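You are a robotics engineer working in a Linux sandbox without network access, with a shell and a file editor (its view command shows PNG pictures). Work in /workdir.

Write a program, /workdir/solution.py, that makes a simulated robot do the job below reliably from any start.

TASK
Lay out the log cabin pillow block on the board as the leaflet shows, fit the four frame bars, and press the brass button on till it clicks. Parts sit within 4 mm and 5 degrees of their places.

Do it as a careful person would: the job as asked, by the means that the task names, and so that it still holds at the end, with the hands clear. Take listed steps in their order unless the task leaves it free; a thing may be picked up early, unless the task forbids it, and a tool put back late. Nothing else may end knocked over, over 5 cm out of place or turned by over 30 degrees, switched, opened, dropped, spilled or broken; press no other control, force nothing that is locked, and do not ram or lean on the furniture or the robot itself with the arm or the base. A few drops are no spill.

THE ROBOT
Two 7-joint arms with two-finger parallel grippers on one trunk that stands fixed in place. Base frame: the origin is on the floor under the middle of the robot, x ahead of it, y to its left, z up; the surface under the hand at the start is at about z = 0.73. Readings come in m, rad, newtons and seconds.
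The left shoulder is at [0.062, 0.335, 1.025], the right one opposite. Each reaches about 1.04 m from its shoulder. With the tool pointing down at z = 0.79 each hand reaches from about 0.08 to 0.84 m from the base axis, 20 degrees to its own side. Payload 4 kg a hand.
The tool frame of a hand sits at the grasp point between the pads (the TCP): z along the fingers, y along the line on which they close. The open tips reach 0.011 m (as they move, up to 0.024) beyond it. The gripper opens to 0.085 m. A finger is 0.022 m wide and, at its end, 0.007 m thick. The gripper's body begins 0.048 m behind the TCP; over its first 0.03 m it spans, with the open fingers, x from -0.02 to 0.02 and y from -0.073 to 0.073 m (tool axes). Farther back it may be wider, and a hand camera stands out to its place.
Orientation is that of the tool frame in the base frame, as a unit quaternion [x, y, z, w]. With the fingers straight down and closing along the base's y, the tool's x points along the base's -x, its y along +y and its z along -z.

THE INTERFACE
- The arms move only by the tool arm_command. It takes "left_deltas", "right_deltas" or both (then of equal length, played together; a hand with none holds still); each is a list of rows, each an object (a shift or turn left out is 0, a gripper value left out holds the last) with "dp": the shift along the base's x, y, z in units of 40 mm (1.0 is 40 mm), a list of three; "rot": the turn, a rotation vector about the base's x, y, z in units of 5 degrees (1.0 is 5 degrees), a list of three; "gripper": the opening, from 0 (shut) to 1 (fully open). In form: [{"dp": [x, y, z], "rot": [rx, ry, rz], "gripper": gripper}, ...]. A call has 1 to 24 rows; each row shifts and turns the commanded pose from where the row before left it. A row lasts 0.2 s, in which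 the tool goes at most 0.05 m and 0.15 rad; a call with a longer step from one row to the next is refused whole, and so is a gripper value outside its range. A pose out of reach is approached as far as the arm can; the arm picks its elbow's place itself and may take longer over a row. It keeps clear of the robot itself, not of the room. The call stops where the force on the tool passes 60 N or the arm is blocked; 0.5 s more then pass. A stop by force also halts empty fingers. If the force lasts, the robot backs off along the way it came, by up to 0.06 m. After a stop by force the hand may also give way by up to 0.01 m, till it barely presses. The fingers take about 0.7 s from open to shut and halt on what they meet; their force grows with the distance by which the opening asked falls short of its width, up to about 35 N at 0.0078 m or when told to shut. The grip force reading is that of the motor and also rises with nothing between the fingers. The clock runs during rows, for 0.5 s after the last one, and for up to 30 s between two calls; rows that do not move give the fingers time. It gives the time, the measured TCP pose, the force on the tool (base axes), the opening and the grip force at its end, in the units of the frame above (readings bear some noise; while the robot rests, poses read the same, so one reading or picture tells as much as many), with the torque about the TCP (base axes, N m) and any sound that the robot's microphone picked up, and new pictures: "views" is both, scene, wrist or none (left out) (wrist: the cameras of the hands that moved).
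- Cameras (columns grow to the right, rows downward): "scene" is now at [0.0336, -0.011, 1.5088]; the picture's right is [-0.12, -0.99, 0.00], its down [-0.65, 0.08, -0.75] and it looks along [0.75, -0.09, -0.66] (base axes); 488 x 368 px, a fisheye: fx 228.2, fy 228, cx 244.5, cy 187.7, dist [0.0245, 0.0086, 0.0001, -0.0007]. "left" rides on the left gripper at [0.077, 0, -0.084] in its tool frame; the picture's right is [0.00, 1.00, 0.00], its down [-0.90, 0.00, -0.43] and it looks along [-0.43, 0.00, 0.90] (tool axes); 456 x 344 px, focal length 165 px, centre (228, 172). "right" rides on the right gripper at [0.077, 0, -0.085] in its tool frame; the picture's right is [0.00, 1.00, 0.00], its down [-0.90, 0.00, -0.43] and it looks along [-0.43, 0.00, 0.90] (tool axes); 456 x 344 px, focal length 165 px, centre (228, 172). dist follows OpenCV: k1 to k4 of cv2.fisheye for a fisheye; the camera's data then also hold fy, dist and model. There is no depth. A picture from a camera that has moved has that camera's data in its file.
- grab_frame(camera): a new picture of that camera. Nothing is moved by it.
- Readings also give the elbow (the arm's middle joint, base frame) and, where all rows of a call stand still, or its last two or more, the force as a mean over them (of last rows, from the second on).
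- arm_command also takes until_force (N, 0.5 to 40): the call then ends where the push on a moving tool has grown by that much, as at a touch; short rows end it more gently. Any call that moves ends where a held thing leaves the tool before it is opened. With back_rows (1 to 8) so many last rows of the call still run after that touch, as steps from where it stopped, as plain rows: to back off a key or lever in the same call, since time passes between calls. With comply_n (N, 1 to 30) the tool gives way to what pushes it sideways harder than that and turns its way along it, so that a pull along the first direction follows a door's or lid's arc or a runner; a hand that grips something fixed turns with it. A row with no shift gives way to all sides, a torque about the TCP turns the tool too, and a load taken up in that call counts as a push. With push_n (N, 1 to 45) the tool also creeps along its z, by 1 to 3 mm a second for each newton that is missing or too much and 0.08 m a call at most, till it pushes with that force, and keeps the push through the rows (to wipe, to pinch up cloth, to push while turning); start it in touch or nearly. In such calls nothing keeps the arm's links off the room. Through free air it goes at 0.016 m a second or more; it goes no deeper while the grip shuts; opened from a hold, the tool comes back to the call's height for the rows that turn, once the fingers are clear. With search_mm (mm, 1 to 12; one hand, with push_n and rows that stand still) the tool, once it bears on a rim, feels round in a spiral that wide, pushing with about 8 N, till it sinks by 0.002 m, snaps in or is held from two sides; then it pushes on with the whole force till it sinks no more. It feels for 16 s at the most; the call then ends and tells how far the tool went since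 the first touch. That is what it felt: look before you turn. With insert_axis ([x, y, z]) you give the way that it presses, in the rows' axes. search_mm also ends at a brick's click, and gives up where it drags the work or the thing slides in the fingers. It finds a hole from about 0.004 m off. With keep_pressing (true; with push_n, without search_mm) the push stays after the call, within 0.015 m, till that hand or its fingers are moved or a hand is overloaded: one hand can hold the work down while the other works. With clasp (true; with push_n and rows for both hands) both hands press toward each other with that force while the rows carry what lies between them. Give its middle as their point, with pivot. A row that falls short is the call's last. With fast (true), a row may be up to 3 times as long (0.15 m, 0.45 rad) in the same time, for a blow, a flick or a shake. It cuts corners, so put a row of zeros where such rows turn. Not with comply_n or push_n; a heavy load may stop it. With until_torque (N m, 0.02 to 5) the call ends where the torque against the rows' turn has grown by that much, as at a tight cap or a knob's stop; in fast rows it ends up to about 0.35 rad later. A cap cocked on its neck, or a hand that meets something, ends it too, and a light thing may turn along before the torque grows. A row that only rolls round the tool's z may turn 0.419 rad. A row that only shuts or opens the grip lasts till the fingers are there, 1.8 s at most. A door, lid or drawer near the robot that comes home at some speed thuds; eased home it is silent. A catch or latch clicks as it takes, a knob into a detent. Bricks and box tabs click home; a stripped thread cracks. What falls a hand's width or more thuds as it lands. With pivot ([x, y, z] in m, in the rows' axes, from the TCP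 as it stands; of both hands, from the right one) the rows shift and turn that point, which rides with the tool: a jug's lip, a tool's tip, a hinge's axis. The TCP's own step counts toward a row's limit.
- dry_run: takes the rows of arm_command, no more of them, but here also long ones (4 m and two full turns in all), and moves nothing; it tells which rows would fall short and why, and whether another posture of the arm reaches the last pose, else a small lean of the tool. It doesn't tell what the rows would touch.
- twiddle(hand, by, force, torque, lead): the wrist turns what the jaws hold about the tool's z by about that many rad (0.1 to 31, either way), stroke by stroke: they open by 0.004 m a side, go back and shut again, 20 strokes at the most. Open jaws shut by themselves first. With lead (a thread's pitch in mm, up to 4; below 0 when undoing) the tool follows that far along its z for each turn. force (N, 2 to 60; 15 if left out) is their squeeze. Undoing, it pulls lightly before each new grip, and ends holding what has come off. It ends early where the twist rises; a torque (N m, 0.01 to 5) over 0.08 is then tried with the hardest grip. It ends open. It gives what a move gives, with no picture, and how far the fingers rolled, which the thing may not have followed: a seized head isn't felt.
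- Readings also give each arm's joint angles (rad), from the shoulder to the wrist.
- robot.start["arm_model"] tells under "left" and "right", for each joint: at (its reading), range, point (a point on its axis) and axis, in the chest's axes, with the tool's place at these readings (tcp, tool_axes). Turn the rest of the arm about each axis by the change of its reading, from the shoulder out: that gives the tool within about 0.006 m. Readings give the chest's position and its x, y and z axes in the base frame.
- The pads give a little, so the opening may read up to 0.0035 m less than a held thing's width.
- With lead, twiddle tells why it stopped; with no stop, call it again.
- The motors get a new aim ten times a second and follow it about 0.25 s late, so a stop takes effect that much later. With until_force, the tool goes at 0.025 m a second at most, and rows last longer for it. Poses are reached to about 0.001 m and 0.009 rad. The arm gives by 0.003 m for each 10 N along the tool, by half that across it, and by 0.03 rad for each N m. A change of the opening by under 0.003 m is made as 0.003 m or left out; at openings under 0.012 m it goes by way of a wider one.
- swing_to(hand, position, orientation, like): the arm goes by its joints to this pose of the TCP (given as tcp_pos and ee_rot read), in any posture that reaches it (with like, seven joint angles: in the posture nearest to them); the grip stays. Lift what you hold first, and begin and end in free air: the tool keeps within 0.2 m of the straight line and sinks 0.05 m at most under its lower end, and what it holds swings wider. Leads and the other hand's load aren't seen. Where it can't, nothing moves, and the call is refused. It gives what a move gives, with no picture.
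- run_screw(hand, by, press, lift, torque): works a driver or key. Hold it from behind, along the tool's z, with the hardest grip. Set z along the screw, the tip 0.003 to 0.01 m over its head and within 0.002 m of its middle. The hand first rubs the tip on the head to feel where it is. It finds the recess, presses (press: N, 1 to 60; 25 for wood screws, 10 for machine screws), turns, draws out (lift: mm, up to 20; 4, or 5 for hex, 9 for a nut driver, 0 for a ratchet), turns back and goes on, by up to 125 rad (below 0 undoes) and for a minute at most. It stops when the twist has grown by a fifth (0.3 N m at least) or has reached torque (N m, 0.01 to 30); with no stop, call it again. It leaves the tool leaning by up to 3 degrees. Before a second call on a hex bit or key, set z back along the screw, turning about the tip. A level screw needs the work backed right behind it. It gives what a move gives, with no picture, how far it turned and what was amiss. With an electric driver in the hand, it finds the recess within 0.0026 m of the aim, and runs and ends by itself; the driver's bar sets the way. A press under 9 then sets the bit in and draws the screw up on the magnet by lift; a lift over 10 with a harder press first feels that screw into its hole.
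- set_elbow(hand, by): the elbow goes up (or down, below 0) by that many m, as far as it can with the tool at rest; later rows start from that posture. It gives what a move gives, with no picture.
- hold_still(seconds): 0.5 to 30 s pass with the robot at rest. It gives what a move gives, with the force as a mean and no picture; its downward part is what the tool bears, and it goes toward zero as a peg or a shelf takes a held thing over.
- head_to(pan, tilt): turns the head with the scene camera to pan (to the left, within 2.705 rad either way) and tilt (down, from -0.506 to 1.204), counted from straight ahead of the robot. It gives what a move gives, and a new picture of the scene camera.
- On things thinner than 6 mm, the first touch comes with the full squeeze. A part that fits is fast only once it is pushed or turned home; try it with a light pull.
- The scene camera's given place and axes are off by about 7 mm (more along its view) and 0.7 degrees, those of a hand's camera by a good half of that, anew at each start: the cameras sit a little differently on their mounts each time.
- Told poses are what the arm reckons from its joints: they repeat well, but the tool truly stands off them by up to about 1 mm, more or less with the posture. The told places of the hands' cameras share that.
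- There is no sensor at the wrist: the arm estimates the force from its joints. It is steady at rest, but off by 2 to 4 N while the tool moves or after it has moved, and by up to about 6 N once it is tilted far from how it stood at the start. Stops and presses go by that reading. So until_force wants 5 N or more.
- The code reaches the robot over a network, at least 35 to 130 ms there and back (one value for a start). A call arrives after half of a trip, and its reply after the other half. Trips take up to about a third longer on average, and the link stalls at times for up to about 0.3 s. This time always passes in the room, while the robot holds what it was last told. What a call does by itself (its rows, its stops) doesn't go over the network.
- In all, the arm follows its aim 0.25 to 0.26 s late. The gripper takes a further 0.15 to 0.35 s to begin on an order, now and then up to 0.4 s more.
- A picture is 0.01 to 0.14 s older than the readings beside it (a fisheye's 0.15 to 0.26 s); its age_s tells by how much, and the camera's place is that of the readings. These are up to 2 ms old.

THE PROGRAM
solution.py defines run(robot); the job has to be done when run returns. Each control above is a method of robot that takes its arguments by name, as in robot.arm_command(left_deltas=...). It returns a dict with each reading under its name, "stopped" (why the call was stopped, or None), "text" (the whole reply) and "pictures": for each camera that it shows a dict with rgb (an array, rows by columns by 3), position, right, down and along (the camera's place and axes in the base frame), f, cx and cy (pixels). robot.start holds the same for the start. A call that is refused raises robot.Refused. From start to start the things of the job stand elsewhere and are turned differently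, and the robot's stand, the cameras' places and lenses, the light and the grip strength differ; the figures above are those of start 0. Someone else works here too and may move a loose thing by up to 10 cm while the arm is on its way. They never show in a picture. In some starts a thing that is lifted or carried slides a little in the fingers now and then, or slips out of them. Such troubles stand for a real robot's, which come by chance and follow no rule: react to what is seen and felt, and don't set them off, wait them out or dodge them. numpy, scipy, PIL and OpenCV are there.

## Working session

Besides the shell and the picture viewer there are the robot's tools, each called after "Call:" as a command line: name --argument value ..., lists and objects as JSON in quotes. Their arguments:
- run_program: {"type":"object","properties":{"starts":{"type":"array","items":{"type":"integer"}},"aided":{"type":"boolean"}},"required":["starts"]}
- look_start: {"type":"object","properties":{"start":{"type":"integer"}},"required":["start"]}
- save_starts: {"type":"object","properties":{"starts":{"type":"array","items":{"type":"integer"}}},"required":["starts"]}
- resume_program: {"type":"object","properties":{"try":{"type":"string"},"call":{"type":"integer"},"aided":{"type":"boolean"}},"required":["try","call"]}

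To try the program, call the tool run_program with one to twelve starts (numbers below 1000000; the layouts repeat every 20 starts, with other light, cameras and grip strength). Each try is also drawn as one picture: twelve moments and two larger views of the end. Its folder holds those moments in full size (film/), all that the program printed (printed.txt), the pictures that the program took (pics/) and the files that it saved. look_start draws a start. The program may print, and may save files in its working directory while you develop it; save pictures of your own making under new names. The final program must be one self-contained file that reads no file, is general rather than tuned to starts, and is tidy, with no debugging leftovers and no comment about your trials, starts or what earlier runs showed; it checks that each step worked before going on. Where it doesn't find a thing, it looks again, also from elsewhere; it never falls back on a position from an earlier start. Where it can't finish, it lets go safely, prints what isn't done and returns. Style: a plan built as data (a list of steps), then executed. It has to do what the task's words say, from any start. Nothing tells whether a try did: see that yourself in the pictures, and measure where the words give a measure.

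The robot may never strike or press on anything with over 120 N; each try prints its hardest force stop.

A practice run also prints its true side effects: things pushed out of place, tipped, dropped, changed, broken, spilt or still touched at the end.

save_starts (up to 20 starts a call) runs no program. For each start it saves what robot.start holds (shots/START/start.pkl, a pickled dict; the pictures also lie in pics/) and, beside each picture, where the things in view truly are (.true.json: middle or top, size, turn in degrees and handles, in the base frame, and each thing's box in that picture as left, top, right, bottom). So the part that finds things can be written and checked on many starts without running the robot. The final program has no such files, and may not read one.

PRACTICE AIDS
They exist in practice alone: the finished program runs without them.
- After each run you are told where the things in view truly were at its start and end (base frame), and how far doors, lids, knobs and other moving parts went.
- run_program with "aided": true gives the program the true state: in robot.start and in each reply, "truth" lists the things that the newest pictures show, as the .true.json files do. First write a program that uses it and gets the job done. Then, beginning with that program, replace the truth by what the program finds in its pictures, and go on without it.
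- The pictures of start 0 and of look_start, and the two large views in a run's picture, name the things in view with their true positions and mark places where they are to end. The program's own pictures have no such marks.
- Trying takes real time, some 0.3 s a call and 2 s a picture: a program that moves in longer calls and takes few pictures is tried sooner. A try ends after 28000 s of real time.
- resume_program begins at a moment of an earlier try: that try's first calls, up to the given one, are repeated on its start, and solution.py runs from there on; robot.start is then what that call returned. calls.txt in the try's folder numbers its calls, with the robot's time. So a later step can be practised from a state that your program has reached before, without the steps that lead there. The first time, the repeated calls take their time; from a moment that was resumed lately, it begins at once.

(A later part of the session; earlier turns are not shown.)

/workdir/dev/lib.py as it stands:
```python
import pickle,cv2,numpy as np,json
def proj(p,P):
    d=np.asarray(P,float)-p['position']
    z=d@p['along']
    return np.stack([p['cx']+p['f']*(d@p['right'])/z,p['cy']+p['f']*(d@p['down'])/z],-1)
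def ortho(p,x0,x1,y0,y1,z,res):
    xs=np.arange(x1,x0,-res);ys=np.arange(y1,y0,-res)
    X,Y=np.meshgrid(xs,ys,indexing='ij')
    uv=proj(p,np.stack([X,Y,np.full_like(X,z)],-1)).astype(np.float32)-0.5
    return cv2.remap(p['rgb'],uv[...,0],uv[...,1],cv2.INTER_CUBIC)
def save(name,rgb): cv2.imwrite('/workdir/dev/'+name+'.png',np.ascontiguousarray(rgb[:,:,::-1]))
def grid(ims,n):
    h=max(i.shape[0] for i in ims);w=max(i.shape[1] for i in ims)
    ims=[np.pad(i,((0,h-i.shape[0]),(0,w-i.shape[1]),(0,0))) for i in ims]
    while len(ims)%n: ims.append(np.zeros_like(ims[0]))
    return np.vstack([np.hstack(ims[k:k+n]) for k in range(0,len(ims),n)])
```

```bash
cd /workdir; cat src/60_parts.py; cat dev/log.py dev/drop.py dev/fits.py
```

```text
# ---------------------------------------------------------------------------- finding the parts

# With the board taken as white: hue and how far it may stray, range of saturation, range of brightness.
COLOURS = {
    "red": (0, 14, (0.42, 2), (0.2, 3)),
    "yellow": (51, 10, (0.47, 2), (0.45, 3)),
    "teal": (188, 15, (0.36, 2), (0.18, 3)),
    "pink": (335, 22, (0.11, 0.5), (0.45, 3)),
    "blue": (226, 14, (0.38, 2), (0.18, 3)),
    "white": (0, 360, (-1, 0.15), (0.68, 3)),
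    "green": (122, 28, (0.17, 2), (0.15, 0.95)),
    "brown": (18, 11, (0.17, 0.75), (0.1, 1.1)),
    "brass": (44, 13, (0.47, 2), (0.15, 3)),
}


def likeness(shot, colour):
    """How well each pixel fits this colour, from 0 to 1."""
    def within(values, low, high, softness):
        return np.clip(0.5 + np.minimum(values - low, high - values) / softness, 0, 1)

    if colour not in shot.likenesses:
        balanced = cv2.GaussianBlur(shot.rgb, (0, 0), 0.7) / shot.hand.white
        hue, saturation, brightness = cv2.split(cv2.cvtColor(balanced, cv2.COLOR_RGB2HSV))
        middle, stray, saturations, brightnesses = COLOURS[colour]
        shot.likenesses[colour] = within(wrapped(hue - middle), -stray, stray, 6) \
            * within(saturation, *saturations, 0.08) * within(brightness, *brightnesses, 0.1)
    return shot.likenesses[colour]


def rim_of(part):
    """Points round the part and its holes, seen from above: (points, outward directions, group numbers)."""
    half = np.array(part.size[:2]) / 2 - part.rounding
    angles = np.radians(np.arange(0, 360, 15))
    circle = np.column_stack([np.cos(angles), np.sin(angles), 0 * angles])
    rims = []
    if part.kind == "button":
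        rims += [(arc * half[0], arc) for arc in np.split(np.roll(circle, 3, axis=0), 4)]
    else:
        for axis, sign in ((0, 1), (1, 1), (0, -1), (1, -1)):
            span = half[1 - axis] - 1.5 * MM
            points = np.zeros((max(9, int(span / (1.25 * MM))), 3))
            points[:, axis], points[:, 1 - axis] = sign * half[axis], np.linspace(-span, span, len(points))
            rims.append((points, np.tile(sign * np.eye(3)[axis], (len(points), 1))))
    rims += [(circle * radius + [x, 0, 0], -circle) for x, radius in part.holes]
    groups = np.repeat(range(len(rims)), [len(points) for points, _ in rims])
    return np.vstack([points for points, _ in rims]), np.vstack([out for _, out in rims]), groups


def part_edges(shot, part, pose, reach):
    """Looks for the edges of the part's top, up to `reach` pixels from where this pose puts them.

    An edge is the first step away from the colour that the top has beside it. It counts for less
    where the face below it shows, since that face may be as bright as the top.
    """
    def pixels_of(points):
        return shot.project(carry(pose, points))

    def colours_at(pixels):
        colours = np.stack([shot.sample(shot.rgb[..., k], pixels) for k in range(3)], -1)
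        return colours - 0.6 * colours.mean(-1, keepdims=True)

    def without_dots(values, rank):
        return np.concatenate([rank_filter(values[group == side], rank, 7, mode="mirror", axes=0)
                               for side in np.unique(group)])

    rim, outward, group = rim_of(part)
    rounding = np.where(group < 4, part.rounding, 0)[:, None]
    top = rim + [0, 0, part.size[2] / 2]
    along = np.cross([0, 0, 1], outward)
    grazing = np.cross(along, carry(inverse(pose), shot.camera[:3, 3]) - top)
    grazing = np.where(grazing[:, 2:] > 0, grazing, outward + [0, 0, 0.3])
    points = top + rounding * (grazing / np.linalg.norm(grazing, axis=1)[:, None] - [0, 0, 1])
    pixels = pixels_of(points)
    tangents = pixels_of(points + MM * along) - pixels
    normals = tangents[:, ::-1] * [-1, 1] / np.maximum(np.linalg.norm(tangents, axis=1), 1e-9)[:, None]
    face = ((pixels_of(points - [0, 0, 1] * (part.size[2] - 2 * rounding)) - pixels) * normals).sum(1).clip(0) * (group < 4)

    offsets = np.arange(-reach - 3, reach + 3.1, 0.25)
    lines = pixels[:, None] + offsets[:, None] * normals[:, None]
    inside = without_dots(colours_at(pixels_of(top - outward * (6.5 * MM - rounding))[:, None]), 3)
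    unlike = 1 - shot.sample(likeness(shot, part.colour), lines)
    apart = without_dots(np.linalg.norm(colours_at(lines) - inside, axis=-1) + 25 * (reach - 1.5) * unlike, 1)
    slope = 4 * gaussian_filter1d(apart, 2, axis=1, order=1)[:, 12:-12]
    apart -= np.minimum.accumulate(apart, axis=1)
    first = np.clip(1.4 - 2 * apart[:, 4:-20] / np.maximum(apart[:, 20:-4], 1), 0, 1)
    offset, strength = peak_along(slope * first, offsets[12:-12])
    seen = shot.sample(shot.clear.astype(np.float32), lines[:, 8:-8]).min(1) > 0.9
    trust = np.minimum(1, 8 / np.bincount(group, seen).clip(1)[group]) / (1 + face.clip(0, 3) ** 2)
    pixels = pixels + offset[:, None] * normals
    return Edges(shot, points[seen], pixels[seen], normals[seen], strength[seen] > 2, trust[seen], group[seen])


# How far a part may well be from where it is expected, along and about its own axes (mm, degrees).
LYING = (30, 30, 0.05, 0.02, 0.02, 30)
LOOSE = (30, 30, 20, 1, 8, 30)
TUMBLED = (10, 10, 10, 8, 8, 10)
IN_HAND = (10, 0.3, 2, 0.05, 3, 0.3)
FAIR = 0.6                      # the least quality of a fit that counts


def fit_part(shots, part, pose, spread=LYING, reaches=(4, 2.5, 1.5)):
    """Refines the part's pose in these pictures. Returns how well they bear it out, from 0 to 1, and the pose."""
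    pose, edges = refine(lambda pose, reach: [part_edges(shot, part, pose, reach) for shot in shots], pose, spread, reaches)
    seen = sum(np.bincount(e.group, e.trust, minlength=6) for e in edges)
    agreed = sum(np.bincount(e.group, e.trust * e.agree(pose), minlength=6) for e in edges)
    counts = np.sqrt(seen) * [1, 1, 1, 1, 0.5, 0.5]
    quality = (counts * agreed / seen.clip(1e-9)).sum() / counts.sum().clip(1e-9)
    fill = max(filling(shot, part, pose) for shot in shots)
    shots[-1].stats = (round(quality, 2), round(fill, 2)); shots[-1].fitted = pose
    return quality if (seen[:4] > 0.4).sum() >= 2 and fill > 0.55 else 0.0, pose


def outline_rating(shots, part, near):
    """A rating of poses near this one: by how much of the part's colour its outline takes in, and how little else."""
    gains = [(2 * tint(shot, part, near) - 1) * shot.clear / max(1, shot.outline(carry(near, corners_of(part))).sum())
             for shot in shots]

    def rating(shape, pose):
        solid = carry(pose, corners_of(shape, -0.3 * shape.rounding))
        masks = [shot.outline(solid) for shot in shots]
        gain = np.mean([cv2.mean(gain, mask)[0] * cv2.countNonZero(mask) for gain, mask in zip(gains, masks)])
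        return gain - 20 * max(0.0, TABLE_Z - 2 * MM - solid[:, 2].min()) - 0.0006 * tilt_of(pose)

    return rating


def pattern_match(shots, part, pose):
    """How well two pictures agree, from -1 to 1, on the pattern of the part's top if it lies like this."""
    top = carry(pose, plan_grid([0, 0, part.size[2] / 2], *(np.array(part.size[:2]) / 2 - 2 * MM), MM))
    seen = np.min([plan_view(shot.clear, shot.project(top)) for shot in shots], axis=0) > 0
    views = [cv2.GaussianBlur(plan_view(shot.rgb.min(2), shot.project(top)), (0, 0), 1.2) for shot in shots]
    first, second = [(view - cv2.GaussianBlur(view, (0, 0), 5))[seen] for view in views]
    return float(first @ second / max(1e-9, np.linalg.norm(first) * np.linalg.norm(second)))


def lying_fits(shots, part, near):
    """The part fitted flat on each thing that it may lie on about there."""
    board, to_camera = shots[0].hand.board, shots[0].camera[:3, 3] - near[:3, 3]
    floor = TRAY_FLOOR - BOARD_THICK
    levels = (0.0, BLOCK_HEIGHT) if covers(BOARD, board, near[:3, 3]) else (-BOARD_THICK, floor, floor + BLOCK_HEIGHT)
    climbs = np.add(levels, board[2, 3] + part.size[2] / 2 - near[2, 3])
    return [fit_part(shots, part, shift(*climb * to_camera / to_camera[2]) @ near) for climb in climbs]


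def best_rated(rating, shape, near, reaches):
    """The pose of this shape that is rated highest, within these reaches along and about the axes of `near`."""
    search = differential_evolution(lambda by: -rating(shape, nudge(near, by)), [(-reach, reach) for reach in reaches],
                                    x0=np.zeros(6), popsize=8, maxiter=60, seed=0, polish=False)
    return nudge(near, search.x)


def measure_button(shots, near):
    """As measure_part. The button has no pattern, and so few edges that they fit at more than one height."""
    free = fit_part(shots, BUTTON, near, LOOSE, (7, 4, 2, 1.5))
    fits = [(0.15, *fit) for fit in lying_fits(shots, BUTTON, near)] + [(0.0, *free)]
    _, quality, pose = max(fits, key=lambda fit: fit[0] + fit[1] - 40 * abs(fit[2][2, 3] - free[1][2, 3]))
    shots[-1].stats = [(round(f[1], 2), round(f[2][2, 3] * 1000)) for f in fits]; shots[-1].fitted = pose
    if min(filling(shot, BUTTON, pose) for shot in shots) < 0.75:
        rating = outline_rating(shots, BUTTON, near)
        face, wheel = (replace(BUTTON, size=np.multiply(size, MM), rounding=0.0) for size in ((20, 20, 2), (20, 12, 6)))
        on_rim = best_rated(rating, wheel, flat(*near[:2, 3], near[2, 3] + 10 * MM), (20, 20, 28, 0, 0, 90))
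        if rating(wheel, on_rim) > max(0.15, rating(face, raised(pose, 5 * MM)) + 0.08):
            return raised(on_rim, 6 * MM), True
    return pose if quality > FAIR else None, False


def measure_part(shots, part, near):
    """The pose of a part from pictures of two sides, or None where they don't show it; and whether it is on its side.

    It is tried flat, then at any height and tilt, and then standing on its side. A part that stands
    is given as a flat one with its top in the same place.
    """
    if part is BUTTON:
        return measure_button(shots, near)
    rating = outline_rating(shots, part, near)

    def merit(fit):
        shape, bonus, quality, pose = fit
        return bonus + quality + min(rating(shape, pose), 0.9) + 1.5 * pattern_match(shots, shape, pose)

    length, width, height = part.size
    rough = best_rated(rating, part, near, (20, 20, 25, 60, np.degrees(np.arcsin(min(0.9, 45 * MM / length))), 25))
    fits = [(part, 0.15, *fit) for fit in lying_fits(shots, part, near)]        # shape, bonus, quality, pose
    fits.append((part, 0.0, *fit_part(shots, part, near, LOOSE, (7, 4, 2, 1.5))))
    fits.append((part, 0.0, *fit_part(shots, part, rough, TUMBLED)))
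    if max(fits, key=merit)[2] < 0.85:
        standing = replace(part, size=(length, height, width), holes=())
        fits += [(standing, 0.0, *fit) for fit in lying_fits(shots, standing, near)]
        fits.append((standing, 0.0, *fit_part(shots, standing, near, LOOSE, (7, 4, 2, 1.5))))
    shape, _, quality, pose = max(fits, key=merit)
    shots[-1].stats = " ".join(f"{'*' * (p is pose)}{'S' * (s is not part)}{q * 100:.0f}/{rating(s, p) * 100:.0f}/{pattern_match(shots, s, p) * 100:.0f}" for s, _, q, p in fits + [(part, 0, 0, rough)]); shots[-1].fitted = pose
    if quality > FAIR:
        return pose @ shift(z=(shape.size[2] - height) / 2), shape is not part
    return rough if part.colour != "white" and min(filling(shot, part, rough) for shot in shots) > 0.85 else None, False


def likeness_from_above(shot, colour, grid):
    """The likeness to this colour at the points of a 2 mm grid, and which of them are in sight."""
    pixels = shot.project(grid)
    like = plan_view(likeness(shot, colour), pixels)
    if colour == "white":       # its small orange flowers tell the cloth from the bare board
        red, _, blue = cv2.split(plan_view(shot.rgb / shot.hand.white, pixels))
        spots = cv2.morphologyEx((red - blue) / np.maximum(red, 0.3), cv2.MORPH_TOPHAT, np.ones((5, 5)))
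        spots -= np.maximum(*(cv2.morphologyEx(spots, cv2.MORPH_OPEN, np.ones(line)) for line in ((1, 7), (7, 1))))
        like = cv2.morphologyEx(like, cv2.MORPH_CLOSE, np.ones((5, 5))) * np.clip(cv2.blur(spots, (7, 7)) / 0.008 - 0.75, 0, 1)
    return like, plan_view(shot.clear.astype(np.float32), pixels)


def tint(shot, part, pose):
    """The likeness of each pixel to the cloth or wood of a part that lies about there, with its pattern filled in."""
    if part.colour != "white":
        return cv2.morphologyEx(likeness(shot, part.colour), cv2.MORPH_CLOSE, np.ones((5, 5)))
    grid = plan_grid(pose[:3, 3], 0.15, 0.15, 2 * MM)
    cells = np.array([(0, 0), (0, 10), (10, 10), (10, 0)]) + len(grid) // 2
    warp = cv2.getPerspectiveTransform(np.float32(cells), np.float32(shot.project(grid[cells[:, 1], cells[:, 0]])))
    return cv2.warpPerspective(likeness_from_above(shot, part.colour, grid)[0], warp, shot.clear.shape[::-1])


def filling(shot, part, pose):
    """The share of the part's top that shows the part's colour; 0 where it is mostly out of sight."""
    top = plan_grid([0, 0, part.size[2] / 2], *(0.8 * np.array(part.size[:2]) / 2), 2 * MM)
    like, clear = likeness_from_above(shot, part.colour, carry(pose, top))
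    return float((like * clear).sum() / clear.sum()) if clear.mean() > 0.3 else 0.0


def upside_down(shots, pose):
    """Whether the button shows its hole: then the middle of its upper face has spots much darker than the rest."""
    face = plan_grid([0, 0, BUTTON.size[2] / 2], 10 * MM, 10 * MM, 0.5 * MM)
    radius = np.linalg.norm(face[..., :2], axis=-1)
    views = [plan_view(shot.rgb[..., 0], shot.project(carry(pose, face))) for shot in shots]
    return np.mean([np.percentile(view[radius < 5 * MM], 10) / np.median(view[np.abs(radius - 7.5 * MM) < 1.5 * MM]).clip(1)
                    for view in views]) < 0.75


def covers(part, pose, points, margin=0.0):
    """Which of these points lie over or under the part."""
    return (np.abs(carry(inverse(pose), points)[..., :2]) < np.array(part.size[:2]) / 2 + margin).all(-1)


def sightings(shot, part, middle, half, ruled_out=lambda points: np.False_):
    """Likely places of the part, lying flat with its middle as high as `middle`: (score, pose), best first."""
    cell, margin = 2 * MM, 9 * MM
    grid = plan_grid(middle, half, half, cell)
    like, clear = likeness_from_above(shot, part.colour, grid)
    clear = clear * ~ruled_out(grid)
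    like = like * clear + 0.3 * (1 - clear)
    length, width = part.size[:2]
    end = min(14 * MM, length / 3)
    boxes = [(x * (length - end - 6 * MM) / 2, 0, end if x else 0.8 * length, 0.7 * width) for x in (-1, 0, 1)] \
        + [(x * (length / 2 + margin), 0, 6 * MM, width) for x in (-1, 1)] \
        + [(0, y * (width / 2 + margin), length, 6 * MM) for y in (-1, 1)]
    yaws = np.arange(0, spins_of(part)[1], max(3, int(0.4 / length)))
    scores = []
    for yaw in yaws:
        means = box_means(like, yaw, cell, boxes)
        scores.append((means[1] + means[:3].min(0)) / 2 - 0.5 * means[3:5].max(0) - 0.5 * means[5:].mean(0))
    best, yaw = np.max(scores, 0), yaws[np.argmax(scores, 0)]
    found = []
    while len(found) < 4 and best.max() > 0.35:
        at = np.unravel_index(best.argmax(), best.shape)
        found.append((float(best[at]), flat(*grid[at], yaw[at])))
        best[covers(part, found[-1][1], grid, 12 * MM)] = 0
    return found
import pickle, traceback, time
JOINTS = []
LOG, LINES, SEEN, KEEP, CALLS = [], [], {}, [], [0]
def _note(self, tag, pose):
    hand = self.hand
    k = PLAN.index(self.step) if hasattr(self, 'step') else -1
    if pose is None: txt = 'None'
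    elif abs(pose[0, 3]) < 0.15: txt = f"{(pose[:3, 3] * 1000).round(1).tolist()} {turn_between(np.eye(4), pose).round(1).tolist()}"
    else: txt = f"{(pose[:3, 3] * 1000).round(1).tolist()} yaw {heading(pose):.1f} pitch {np.degrees(np.arcsin(pose[2, 0])):.1f}"
    fresh = hand.shot is not None and hand.side in hand.reply.get('pictures', {})
    extra = getattr(hand.shot, 'stats', '') if fresh else (str(hand.reply.get('stopped'))[:22], hand.read('ft_force'), hand.opening)
    LINES.append(f"{k:2d} {hand.side[0]} t{hand.reply.get('clock', 0):.0f} c{CALLS[0]} {tag:6s} {txt} {extra}".replace('np.float64', '').replace('array', '') + (f" #{getattr(hand.shot, "idx", len(LOG))}" if fresh else ''))
    if fresh and not hasattr(hand.shot, "idx"):
        hand.shot.idx = len(LOG)
        LOG.append(dict(k=k, tag=tag, side=hand.side, pic=hand.reply['pictures'][hand.side], tcp=hand.read('tcp_pos'), opening=hand.opening, board=hand.board,
                        mount=hand.mount, white=hand.white, truth=hand.reply.get('truth'), laid={PLAN.index(s): p for s, p in self.laid.items()},
                        held=self.grip.held if self.grip else None, call=CALLS[0]))
    if fresh: LOG[hand.shot.idx]['pose'] = getattr(hand.shot, 'fitted', None)
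Job.note = _note
_follow = Hand.follow
def follow(self, slack):
    if slack > .002 and (np.abs((self.aim - self.pose)[:3, 3]).max() > slack or np.linalg.norm(turn_between(self.aim, self.pose)) > 1.5):
        LINES.append(f"   c{CALLS[0]} DRIFT {self.side} {((self.pose - self.aim)[:3, 3] * 1000).round(1).tolist()} {turn_between(self.aim, self.pose).round(1).tolist()}")
    _follow(self, slack)
Hand.follow = follow
_run = run
class Counted:
    def __init__(self, robot): self.r = robot; self.start = robot.start; self.Refused = robot.Refused
    def __getattr__(self, name):
        def call(**k):
            CALLS[0] += 1
            r = getattr(self.r, name)(**k)
            if 'left_joint angles' in r: JOINTS.append((CALLS[0], r['left_joint angles'], r['right_joint angles'], r['left_tcp_pos'], r['right_tcp_pos'], r['left_elbow'], r['right_elbow']))
            if 'out of reach' in r.get('text', ''): LINES.append(f"   c{CALLS[0]} SHORT " + [l for l in r['text'].split(chr(10)) if 'out of reach' in l][0][-110:])
            if r.get('heard') or (r.get('stopped') and 'as much as was asked' not in r['stopped']): LINES.append(f"   c{CALLS[0]} HEARD {r.get('heard')} STOP {r.get('stopped')}")
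            return r
        return call
def print(*a): LINES.append('PRINT ' + ' '.join(map(str, a)))
def run(robot):
    import builtins
    try:
        _run(Counted(robot))
    except BaseException:
        builtins.print(traceback.format_exc()[-500:])
    builtins.print([l for l in LINES if l.startswith('PRINT')][-1:], 'troubles', sum('TROUBLE' in l for l in LINES), 'moved', sum(' moved ' in l for l in LINES))
    open('notes.txt', 'w').write('\n'.join(LINES))
    pickle.dump(dict(log=LOG, joints=JOINTS, start=globals().get('STATE', {}).get('start') or robot.start), open('data.pkl', 'wb'))

# practice only: let go of parts at random moments of their carry
_travel = Job.travel
DROPS = {}
def travel(self, goal, *then, **options):
    import zlib
    if self.grip is not None and not self.in_doubt and options.get('look'):
        k = PLAN.index(self.step)
        rnd = np.random.default_rng([k, zlib.crc32(self.robot.start['pictures']['scene']['rgb'].tobytes())])
        if k not in DROPS and rnd.random() < (P_DROP if k < 17 else 0.9):
            DROPS[k] = share = rnd.uniform(0.1, 1.0)
            hand = self.hand
            way = way_through([hand.aim, blend_tool(hand.aim, goal, share)], 0.018)[-60:]
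            rows = []
            for pose in way:
                rows.append({"dp": ((pose[:3, 3] - hand.aim[:3, 3]) / 0.04).tolist(), "rot": (turn_between(hand.aim, pose) / 5).tolist()})
                hand.aim = pose
            rows[max(0, len(rows) - 3)]['gripper'] = (hand.opening + 0.012) / 0.085
            while rows:
                hand.command(rows[:24]); rows = rows[24:]
            hand.command([{}, {}]); hand.follow(.001)
            hand.move(raised(hand.aim, .02)); hand.move(0.0); hand.move(0.0)
            raise Trouble(f"INJECTED at {share:.2f}")
    return _travel(self, goal, *then, **options)
Job.travel = travel
P_DROP = 0.3
from ds import *
import sys
S=run_log(sys.argv[1]);ims=[];idx=list(map(int,sys.argv[2:]))
for i in idx:
    s=S[i];P=s.pose
    t=min(s.truth,key=lambda t:np.linalg.norm(t['centre']-(P if P is not None else s.tool)[:3,3])+10*abs(t['size'][0]-s.part.size[0])) if s.truth else {}
    print(i,s.k,s.tag,s.hand.side,'c',s.l.get('call'),None if P is None else (P[:3,3]*1000).round(),'true',t.get('centre'),t.get('yaw'),t.get('tilt'))
    k=1.4 if len(idx)<=4 else 1
    ims.append(show_edges(s,[] if P is None else [part_edges(s,s.part,P,2)],P,k))
lib.save('t',lib.grid(ims,2 if len(ims)<=4 else 3))
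```

```bash
cd /workdir; grep -n "" runs/040_start223/notes.txt | sed -n '/ 14 /,$p' | tail -n +1 | awk 'length<260' | grep -E "^[0-9]+:.*" | tail -150 | head -60 | cut -c1-200
```

```text
(no output)
```

```bash
cd /workdir; grep -nE "c(48[0-9]|49[0-9]|50[0-9]|51[0-2]) " runs/040_start223/notes.txt | cut -c1-200; cd dev; cat ../src/[0-8]*.py > sol.py; python3 fits.py 040_start223 179 180 181 182
```

```text
496:14 l t1208 c482 low    [-0.0, -0.1, 7.7] [0.0, -0.0, -0.1] ('None', [-0.5, 0.1, 1.3], 0.0199)
497:14 l t1213 c485 board  [-0.8, -0.0, 0.0] [-0.0, -0.0, -0.2] ((0.77), (371.0)) #177
498:14 l t1213 c485 view   [389.7, -79.0, 751.0] yaw 0.5 pitch 0.0 ((0.86), 0.99) #177
499:14 l t1216 c486 loose  [389.4, -79.3, 751.0] yaw 0.8 pitch 0.0 *89/86/88 34/68/-6 88/86/88 88/86/88 0/86/84 #178
500:14 l t1216 c486 found  [389.4, -79.3, 751.0] yaw 0.8 pitch 0.0 *89/86/88 34/68/-6 88/86/88 88/86/88 0/86/84 #178
501:14 l t1216 c486 board  [-0.1, 0.0, 0.0] [-0.0, -0.0, 0.0] ((0.75), (662.0)) #178
502:14 l t1216 c486 seat   [1.3, 0.2, -0.0] [0.0, -0.0, -0.2] ((0.75), (662.0)) #178
503:15 l t1235 c491 view   None ((0.58), 0.94) #179
504:15 l t1235 c491 sought [572.1, 380.1, 746.0] yaw 90.0 pitch 0.0 ((0.58), 0.94) #179
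505:15 l t1239 c492 loose  [570.9, 365.5, 739.7] yaw 89.9 pitch 0.7 45/56/67 53/56/44 35/48/-3 53/55/45 *58/78/85 S30/62/63 S48/64/48 S36/44/-18 S38/39/81 0/76/80 #180
506:15 l t1239 c492 found  [570.9, 365.5, 739.7] yaw 89.9 pitch 0.7 45/56/67 53/56/44 35/48/-3 53/55/45 *58/78/85 S30/62/63 S48/64/48 S36/44/-18 S38/39/81 0/76/80 #180
507:15 l t1239 c492 crowd 0.00 [0.0, -0.0, 24.9] [-180.0, -0.0, -0.0] 45/56/67 53/56/44 35/48/-3 53/55/45 *58/78/85 S30/62/63 S48/64/48 S36/44/-18 S38/39/81 0/76/80 #180
508:15 l t1244 c495 shut   [0.2, 0.5, -0.5] [-0.3, 0.0, 0.0] ('None', [-0.4, -0.5, 2.5], 0.0199)
509:15 l t1253 c498 held   None ((0.37), 0.84) #181
510:15 l t1253 c498 board  [1.4, 0.1, -0.0] [0.0, 0.0, 0.2] ((0.74), (264.0)) #181
511:15 l t1258 c501 low    [0.1, 0.5, 10.6] [0.2, -0.9, -0.1] ('None', [-2.7, -0.4, 8.2], 0.0199)
512:   c502 DRIFT left [0.3, 0.4, 3.7] [-0.9, -0.3, -0.1]
513:   c503 DRIFT left [0.4, 0.7, -4.1] [0.0, -0.2, -0.1]
514:   c504 HEARD thud, thud, thud STOP None
515:15 l t1264 c504 board  [0.1, 0.2, 0.0] [0.0, 0.0, -0.1] ((0.82), (433.0)) #182
516:15 l t1264 c504 view   None ((0.7), 0.01) #182
517:15 l t1264 c504 found  None ((0.7), 0.01) #182
518:15 r t1292 c512 view   None ((0.41), 0.9) #183
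519:15 r t1292 c512 sought [573.4, -275.8, 746.0] yaw 90.0 pitch 0.0 ((0.41), 0.9) #183
179 15 view left c 491 [570. 386. 746.] true [0.491, 0.046, 0.751] -89.0 0
180 15 loose left c 492 [570. 358. 746.] true [0.491, 0.046, 0.751] -89.0 0
181 15 held left c 498 [309.  21. 786.] true [0.389, -0.08, 0.751] 1.0 0
182 15 board left c 504 [265.  19. 751.] true [0.389, -0.08, 0.751] 1.0 0
```

View /workdir/dev/t.png

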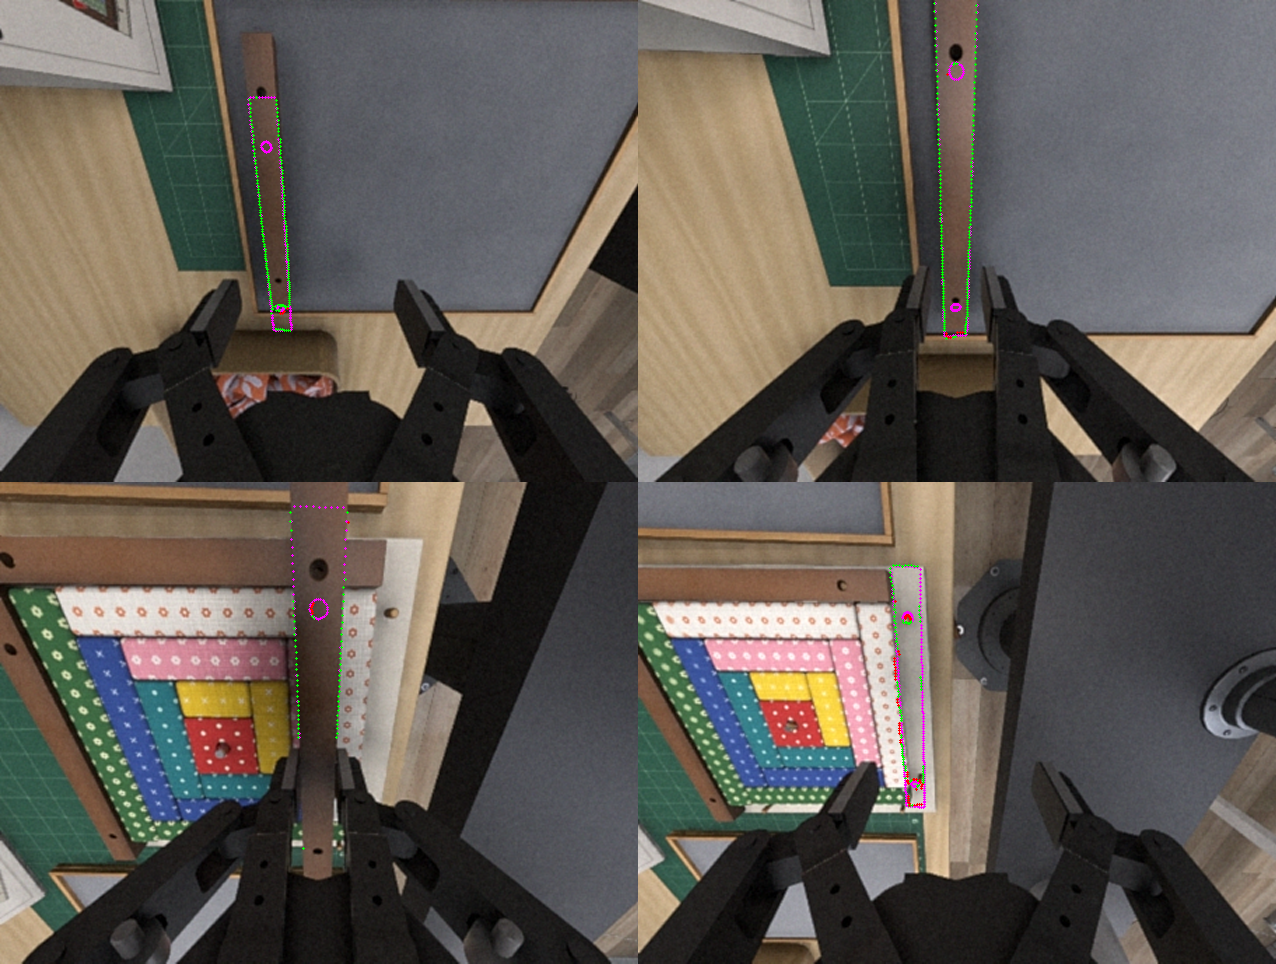

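```bash
cd /workdir; echo "bar held:"; grep -hE "^1[3-6] . .* held " runs/0{2[3-9],3?,40}_start*/notes.txt | sed -E 's/.*held +//' | awk '{print}' | sed -E 's/.*\(\(([0-9.]+)\).*/\1/' | sort -n | tr '\n' ' '; echo; echo "bar low:"; grep -hE "^1[3-6] . .* low " runs/0{2[3-9],3?,40}_start*/notes.txt | sed -E 's/.*low +//' | awk -F'[][]' '{split($2,a,","); split($6,f,","); printf "%s/%s\n", a[3], f[3]}' | tr -d ' ' | sort -n | tr '\n' ' '; echo; echo "loose with low quality:"; grep -E " loose " runs/0{2[3-9],3?,40}_start*/notes.txt | grep -E "\*S?[0-5]?[0-9]/" | grep -v None | cut -c1-170 | wc -l;  grep -E " loose " runs/0{2[3-9],3?,40}_start*/notes.txt | wc -l; grep -E " loose " runs/0{2[3-9],3?,40}_start*/notes.txt | grep -E "\*S?[0-6]?[0-9]/" | grep -v None | sed 's/runs.//; s/.notes.txt//' | cut -c1-200 | tail -30
```

```text
bar held:
thing left the tool; the commanded pose is now the measured one None ('stopped in row 4 (left', [-0.4, 0.6, -1.7], 0.0) thing left the tool; the commanded pose is now the measured one None ('stopped in row 4 (left', [0.5, -1.2, -1.5], 0.0) thing left the tool; the commanded pose is now the measured one None ('stopped in row 4 (righ', [-0.7, -2.1, -0.7], 0.0) thing left the tool; the commanded pose is now the measured one None ('stopped in row 4 (righ', [0.1, -1.2, 0.3], 0.0) thing left the tool; the commanded pose is now the measured one None 50/72/75 *100/74/96 41/33/4 100/73/96 100/74/96 0/77/87 #240 0.37 0.5 0.55 0.57 0.67 0.67 0.7 0.7 0.71 0.71 0.71 0.72 0.72 0.72 0.73 0.73 0.73 0.73 0.73 0.73 0.73 0.75 0.75 0.77 0.77 0.77 0.77 0.77 0.8 0.81 0.81 0.81 0.83 0.85 0.86 0.86 0.86 0.87 0.87 0.87 0.88 0.88 0.89 0.89 0.89 0.89 0.9 0.91 0.91 0.91 0.91 0.91 0.92 0.92 0.92 0.92 0.92 0.93 0.93 0.93 0.94 0.94 0.94 0.94 0.94 0.95 0.95 0.95 0.95 0.95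 0.95 0.95 0.95 0.95 0.95 0.96 0.96 0.96 0.96 0.97 0.97 0.97 0.97 0.97 0.97 0.97 0.97 0.97 0.98 0.98 0.98 0.98 0.99 0.99 0.99 0.99 0.99 1.0 1.0 1.0 1.0 1.0 1.0 1.0 1.0 1.0 
bar low:
5.0/1.2 5.4/0.2 5.7/-1.2 5.9/1.0 6.0/1.5 6.2/0.6 6.4/0.2 6.5/-1.3 6.5/0.5 6.5/1.6 6.6/-1.5 6.8/-0.1 6.8/-0.9 7.0/0.2 7.1/-0.6 7.1/-0.6 7.2/-0.3 7.2/-1.7 7.2/0.3 7.2/0.9 7.3/0.0 7.3/0.3 7.4/-1.1 7.4/0.5 7.4/0.6 7.4/0.7 7.4/1.6 7.4/2.4 7.5/-0.4 7.5/-0.6 7.5/0.0 7.5/0.7 7.5/2.3 7.6/-0.9 7.6/0.3 7.6/1.4 7.6/1.5 7.7/-0.9 7.7/0.1 7.7/0.3 7.7/0.5 7.7/1.1 7.7/1.3 7.8/-0.1 7.8/0.1 7.8/0.7 7.8/0.9 7.9/-0.3 7.9/-0.5 7.9/-0.7 7.9/0.4 7.9/1.9 8.0/-0.3 8.0/-0.4 8.0/-1.5 8.0/0.5 8.0/1.6 8.0/2.2 8.1/-1.4 8.1/1.8 8.2/-0.1 8.2/-1.3 8.2/0.0 8.3/-0.7 8.3/-1.7 8.3/-2.5 8.3/0.1 8.3/1.2 8.3/1.6 8.3/2.4 8.4/0.4 8.4/1.0 8.5/0.5 8.5/0.7 8.5/0.7 8.6/-0.2 8.6/0.3 8.7/-0.4 8.7/0.6 8.7/1.6 8.8/-0.8 8.9/-0.2 9.0/1.1 9.0/2.1 9.1/-0.4 9.2/-0.1 9.2/-0.2 9.2/0.2 9.2/4.9 9.3/6.6 9.4/-0.5 9.5/-2.1 9.6/-0.7 10.6/8.2 10.9/-0.6 10.9/8.3 11.0/-1.2 11.1/-0.7 11.1/8.0 11.2/9.0 11.3/-0.9 11.3/7.4 11.3/9.1 11.3/9.6 11.4/10.1 11.4/7.3 11.4/7.8 11.4/9.5 11.5/7.9 11.5/9.0 11.5/9.1 11.6/-0.1 11.6/0.0 11.6/0.2 11.6/10.3 11.6/10.5 11.6/10.5 11.6/7.4 11.6/8.8 11.7/0.5 11.7/0.6 11.8/4.6 11.8/8.5 11.8/9.1 11.9/8.3 12.0/-0.2 12.0/-0.2 12.0/-0.7 12.0/-1.3 12.0/10.1 12.1/0.3 12.1/8.6 12.1/9.6 12.2/-0.7 12.2/0.0 12.7/10.1 12.8/-0.5 12.8/9.5 12.9/-0.6 12.9/-0.9 12.9/-1.2 12.9/-1.8 12.9/0.1 12.9/10.1 12.9/7.9 12.9/8.4 13.0/-0.1 13.0/-0.3 13.0/-0.7 13.0/-0.7 13.0/0.2 13.1/-0.3 13.1/-0.5 13.1/-0.7 13.1/-0.7 13.1/8.1 13.1/8.6 13.2/-0.5 13.2/-0.7 13.2/9.2 13.2/9.3 13.2/9.7 13.3/-0.4 13.3/-0.8 13.3/-1.0 13.3/-1.3 13.3/-1.5 13.3/0.1 13.3/8.7 13.3/8.8 13.4/-0.2 13.4/-0.2 13.4/-0.3 13.4/-0.6 13.4/-0.7 13.4/-0.7 13.4/-0.8 13.4/-1.0 13.4/-1.2 13.4/-1.4 13.4/-1.6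 13.4/0.3 13.4/0.4 13.4/0.6 13.4/0.6 13.4/0.9 13.4/1.6 13.4/7.4 13.4/8.3 13.4/8.9 13.4/9.0 13.4/9.6 13.5/-0.2 13.5/-0.4 13.5/-0.4 13.5/-0.5 13.5/-0.6 13.5/-1.3 13.5/-1.4 13.5/-1.5 13.5/-1.7 13.5/0.0 13.5/7.5 13.5/7.6 13.6/-0.1 13.6/-0.2 13.6/-0.4 13.6/-0.4 13.6/-0.4 13.6/-0.8 13.6/-0.9 13.6/0.4 13.6/0.5 13.6/0.7 13.6/1.1 13.6/7.7 13.6/9.3 13.7/-0.3 13.7/-0.3 13.7/-1.0 13.7/-1.0 13.7/-1.4 13.7/0.5 13.7/1.0 13.7/10.0 13.8/-0.1 13.8/-0.8 13.8/-1.8 13.9/-0.6 13.9/-1.6 13.9/-1.7 13.9/0.1 13.9/8.8 14.0/-0.1 14.0/-0.5 14.0/0.2 14.0/0.4 14.0/0.6 14.4/10.0 15.3/0.6 
loose with low quality:
7
1757
026_start115: 7 r t343 c143 loose  [465.3, -312.7, 745.0] yaw 90.1 pitch 0.0 9/37/-11 *64/40/44 27/7/3 52/40/41 45/44/44 0/55/-29 #40
027_start211: 8 r t486 c211 loose  [513.7, 5.1, 766.1] yaw 89.1 pitch -0.0 38/35/11 *62/14/30 57/23/9 56/50/-1 0/67/10 #60
027_start211: 8 r t512 c221 loose  [516.4, 7.7, 758.1] yaw 87.2 pitch -2.6 45/32/15 22/20/25 *69/29/20 0/26/-14 0/68/7 #66
027_start211: 8 r t526 c228 loose  [513.4, 7.6, 758.4] yaw 86.1 pitch -3.0 46/28/38 41/16/21 *62/24/50 0/30/14 0/55/9 #68
028_start210:16 r t1438 c585 loose  [733.1, -302.0, 741.0] yaw 84.7 pitch -0.0 49/66/45 17/62/11 19/61/30 71/74/21 69/74/21 *S65/70/41 S97/77/13 S23/70/44 S97/77/13 0/82/17 #222
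028_start210:16 r t1483 c611 loose  [736.1, -293.2, 743.0] yaw 90.5 pitch -2.1 *59/69/51 23/64/18 16/56/45 72/72/21 72/73/21 S66/71/43 S99/77/18 S24/67/42 S98/78/18 0/78/-4 #226
028_start210:16 r t1502 c623 loose  [738.0, -293.7, 750.0] yaw 91.0 pitch 0.9 *59/70/45 60/74/20 11/67/40 73/75/20 77/76/20 S65/71/18 S99/78/13 S25/77/33 S99/79/14 0/84/71 #228
028_start210:16 r t1575 c664 loose  [725.6, -291.0, 741.0] yaw 81.6 pitch 0.1 *59/72/44 60/74/22 28/62/41 67/74/22 70/75/22 S58/73/24 S89/79/17 S21/67/47 S98/79/17 0/79/1 #234
028_start210:16 r t1595 c676 loose  [727.6, -292.5, 743.9] yaw 81.2 pitch -0.8 *57/73/42 55/75/23 28/63/39 70/75/22 67/77/22 S65/73/21 S98/80/18 S30/69/40 S98/80/19 0/81/-6 #236
028_start210:16 r t1620 c690 loose  [722.7, -291.9, 741.8] yaw 85.1 pitch -2.0 *60/71/54 57/71/23 13/53/59 70/71/22 73/73/23 S66/73/42 S99/78/17 S16/63/52 S99/79/17 0/77/23 #238
028_start210:16 r t1682 c728 loose  [724.7, -302.0, 741.0] yaw 84.3 pitch -0.0 57/66/32 21/62/13 43/47/7 71/70/20 69/70/21 *S65/69/39 S94/76/10 S13/56/46 S99/76/10 0/76/-1 #244
028_start210:16 r t1821 c808 loose  [739.8, -294.3, 741.3] yaw 85.8 pitch 1.7 54/65/8 *56/71/24 41/61/-7 71/73/-1 72/75/-2 S63/70/1 S97/76/-5 S44/59/2 S97/76/-5 0/79/45 #256
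039_start210:16 r t1349 c2 loose  [711.3, -210.3, 751.9] yaw 63.3 pitch 0.4 46/66/9 28/75/17 32/60/31 70/75/32 *69/76/37 S60/70/10 S90/78/15 S31/69/45 S98/80/15 0/80/20 #1
040_start220:16 r t932 c376 loose  [418.4, 32.7, 769.3] yaw 18.8 pitch -0.0 29/73/4 40/99/89 54/101/92 57/98/91 S42/70/13 *S64/96/96 S56/92/96 0/106/84 #122
040_start222:14 r t1145 c458 loose  [669.7, -226.4, 752.8] yaw 90.3 pitch 1.1 43/39/39 44/39/66 28/48/30 *50/52/67 40/71/54 S43/31/56 S41/37/73 S27/48/32 S50/63/33 0/75/66 #170
040_start222:14 r t1194 c469 loose  [670.0, -256.8, 749.1] yaw 90.1 pitch 1.7 45/41/46 50/48/70 26/45/61 49/53/63 44/76/62 S43/36/62 S35/36/78 S26/55/56 *S69/60/72 0/78/68 #181
040_start223:15 l t1239 c492 loose  [570.9, 365.5, 739.7] yaw 89.9 pitch 0.7 45/56/67 53/56/44 35/48/-3 53/55/45 *58/78/85 S30/62/63 S48/64/48 S36/44/-18 S38/39/81 0/76/80 #180
040_start223:15 r t1295 c513 loose  [570.7, -255.2, 747.4] yaw 90.0 pitch 1.3 36/45/79 36/43/86 24/20/-11 40/41/69 53/29/83 S16/46/80 S39/47/88 S15/25/-16 *S62/44/82 0/49/78 #184
```

```bash
cd /workdir/dev; cat ds.py; ls; nproc
```

```text
from sol import *
import lib,pickle
class R: pass
def mk(h,l):
    tcp=l['tcp'] if 'tcp' in l else (camera_pose(l['pic'])@inverse(h.told_mount))[:3,3]
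    h.reply={h.side+'_grip_width':l['opening'],h.side+'_tcp_pos':tcp,'pictures':{h.side:l['pic']}}
    return Shot(h)
def load(name='set1.pkl'):
    S=pickle.load(open(name,'rb'));out=[]
    for k,D in sorted(S.items()):
        r=R();r.start=D['start']
        for side in ('left','right'):
            h=Hand(r,side);c=D['cal'][side];h.mount=c['mount'];h.white=c['white'];h.board=c['board']
            for l in D['log']:
                if l['side']==side:
                    s=mk(h,l);s.tag=l['tag'];s.start=k;s.thing=l.get('thing');s.truth=D['truth'];out.append(s)
    return out
PARTS=[s.part for s in PLAN[:13]]+[BAR,BAR]
def truth_pose(t): return flat(*t['centre'],t['yaw'])
def draw(s,part,P,k=4,box=None,reach=1.5):
    e=part_edges(s,part,P,reach)
    im=cv2.resize(s.rgb.astype(np.uint8),None,fx=k,fy=k,interpolation=cv2.INTER_CUBIC)
    m=s.project(carry(P,e.points))
    for a,b,f in zip(m,e.pixels,e.found):
        cv2.circle(im,tuple(((a+.5)*k-.5).round().astype(int)),1,(255,0,255),-1)
        if f: cv2.circle(im,tuple(((b+.5)*k-.5).round().astype(int)),1,(0,255,0),-1)
    if len(m)==0: return im[:10,:10]
    lo=np.maximum(m.min(0)-10,0).astype(int)*k;hi=(m.max(0)+10).astype(int)*k
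    return im[lo[1]:hi[1],lo[0]:hi[0]]
def row(ims):
    h=max(i.shape[0] for i in ims)
    return np.hstack([np.pad(i,((0,h-i.shape[0]),(0,4),(0,0))) for i in ims])
def run_shots(d):
    D=pickle.load(open(f'/workdir/runs/{d}/data.pkl','rb'));r=R();r.start=D['start'];out=[]
    for l in D['log']:
        h=Hand(r,l['side']);h.mount=l['mount'];h.white=l['white'];h.board=l['board']
        s=mk(h,l);s.tag=l['tag'];s.k=l['k'];s.part=PLAN[s.k].part;s.pose=l['pose'];s.truth=l.get('truth');out.append(s)
    return out
def run_log(d):
    D=pickle.load(open(f'/workdir/runs/{d}/data.pkl','rb'));r=R();r.start=D['start'];out=[]
    for l in D['log']:
        h=Hand(r,l['side']);h.mount=l['mount'];h.white=l['white'];h.board=l['board']
        s=mk(h,l);s.l=l;s.tag=l['tag'];s.k=l['k'];s.part=PLAN[s.k].part;s.pose=l['pose'];s.truth=l.get('truth');s.held=l['held']
        s.laid=[(PLAN[k].part,p) for k,p in l['laid'].items()];out.append(s)
    return out
def show_edges(s,edges,pose,k=2.6):
    im=cv2.resize(s.rgb.astype(np.uint8),None,fx=k,fy=k,interpolation=cv2.INTER_CUBIC)
    for e in edges:
        m=s.project(carry(pose,e.points))
        for a,b,f,g in zip(m,e.pixels,e.weights>0,e.agree(pose)):
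            cv2.circle(im,tuple(((a+.5)*k-.5).round().astype(int)),1,(255,0,255),-1)
            if f: cv2.circle(im,tuple(((b+.5)*k-.5).round().astype(int)),1,(0,255,0) if g else (255,0,0),-1)
    return im
def board_edge_list(s,pose,reach=3):
    edges=[board_edges(s,pose,reach)]
    for part,place in s.laid:
        edges.append(part_edges(s,part,pose@place,reach));edges[-1].points=carry(place,edges[-1].points)
    return edges
b1.py
b2.py
base0.py
build.sh
c1.py
c2.py
c3.py
c4.py
c5.py
c6.py
c7.py
cal0.py
cal11.npy
cal12.npy
cal7.npy
cal8.npy
cal9.npy
collect.py
drop.py
ds.py
e.py
e1.py
e2.py
ed.py
fits.py
half.py
j.py
k.py
kin0.py
last.sh
lib.py
log.py
m2.py
meas.py
mkresume.py
mont.py
mont_a.png
mont_b.png
n1.py
o1.py
o2.py
o3.py
pics.py
probe.py
res.py
s0_left.png
s0_right.png
s0_scene.png
s1.py
score.py
set1.pkl
short.py
slides.py
sol.py
sol_old.py
src_v1
src_v2
sum.sh
t.png
t1.py
t2.png
t2.py
tr.py
v1.py
v2.py
v3.py
v4.py
v5.py
v6.py
v7.py
v8.py
2
```

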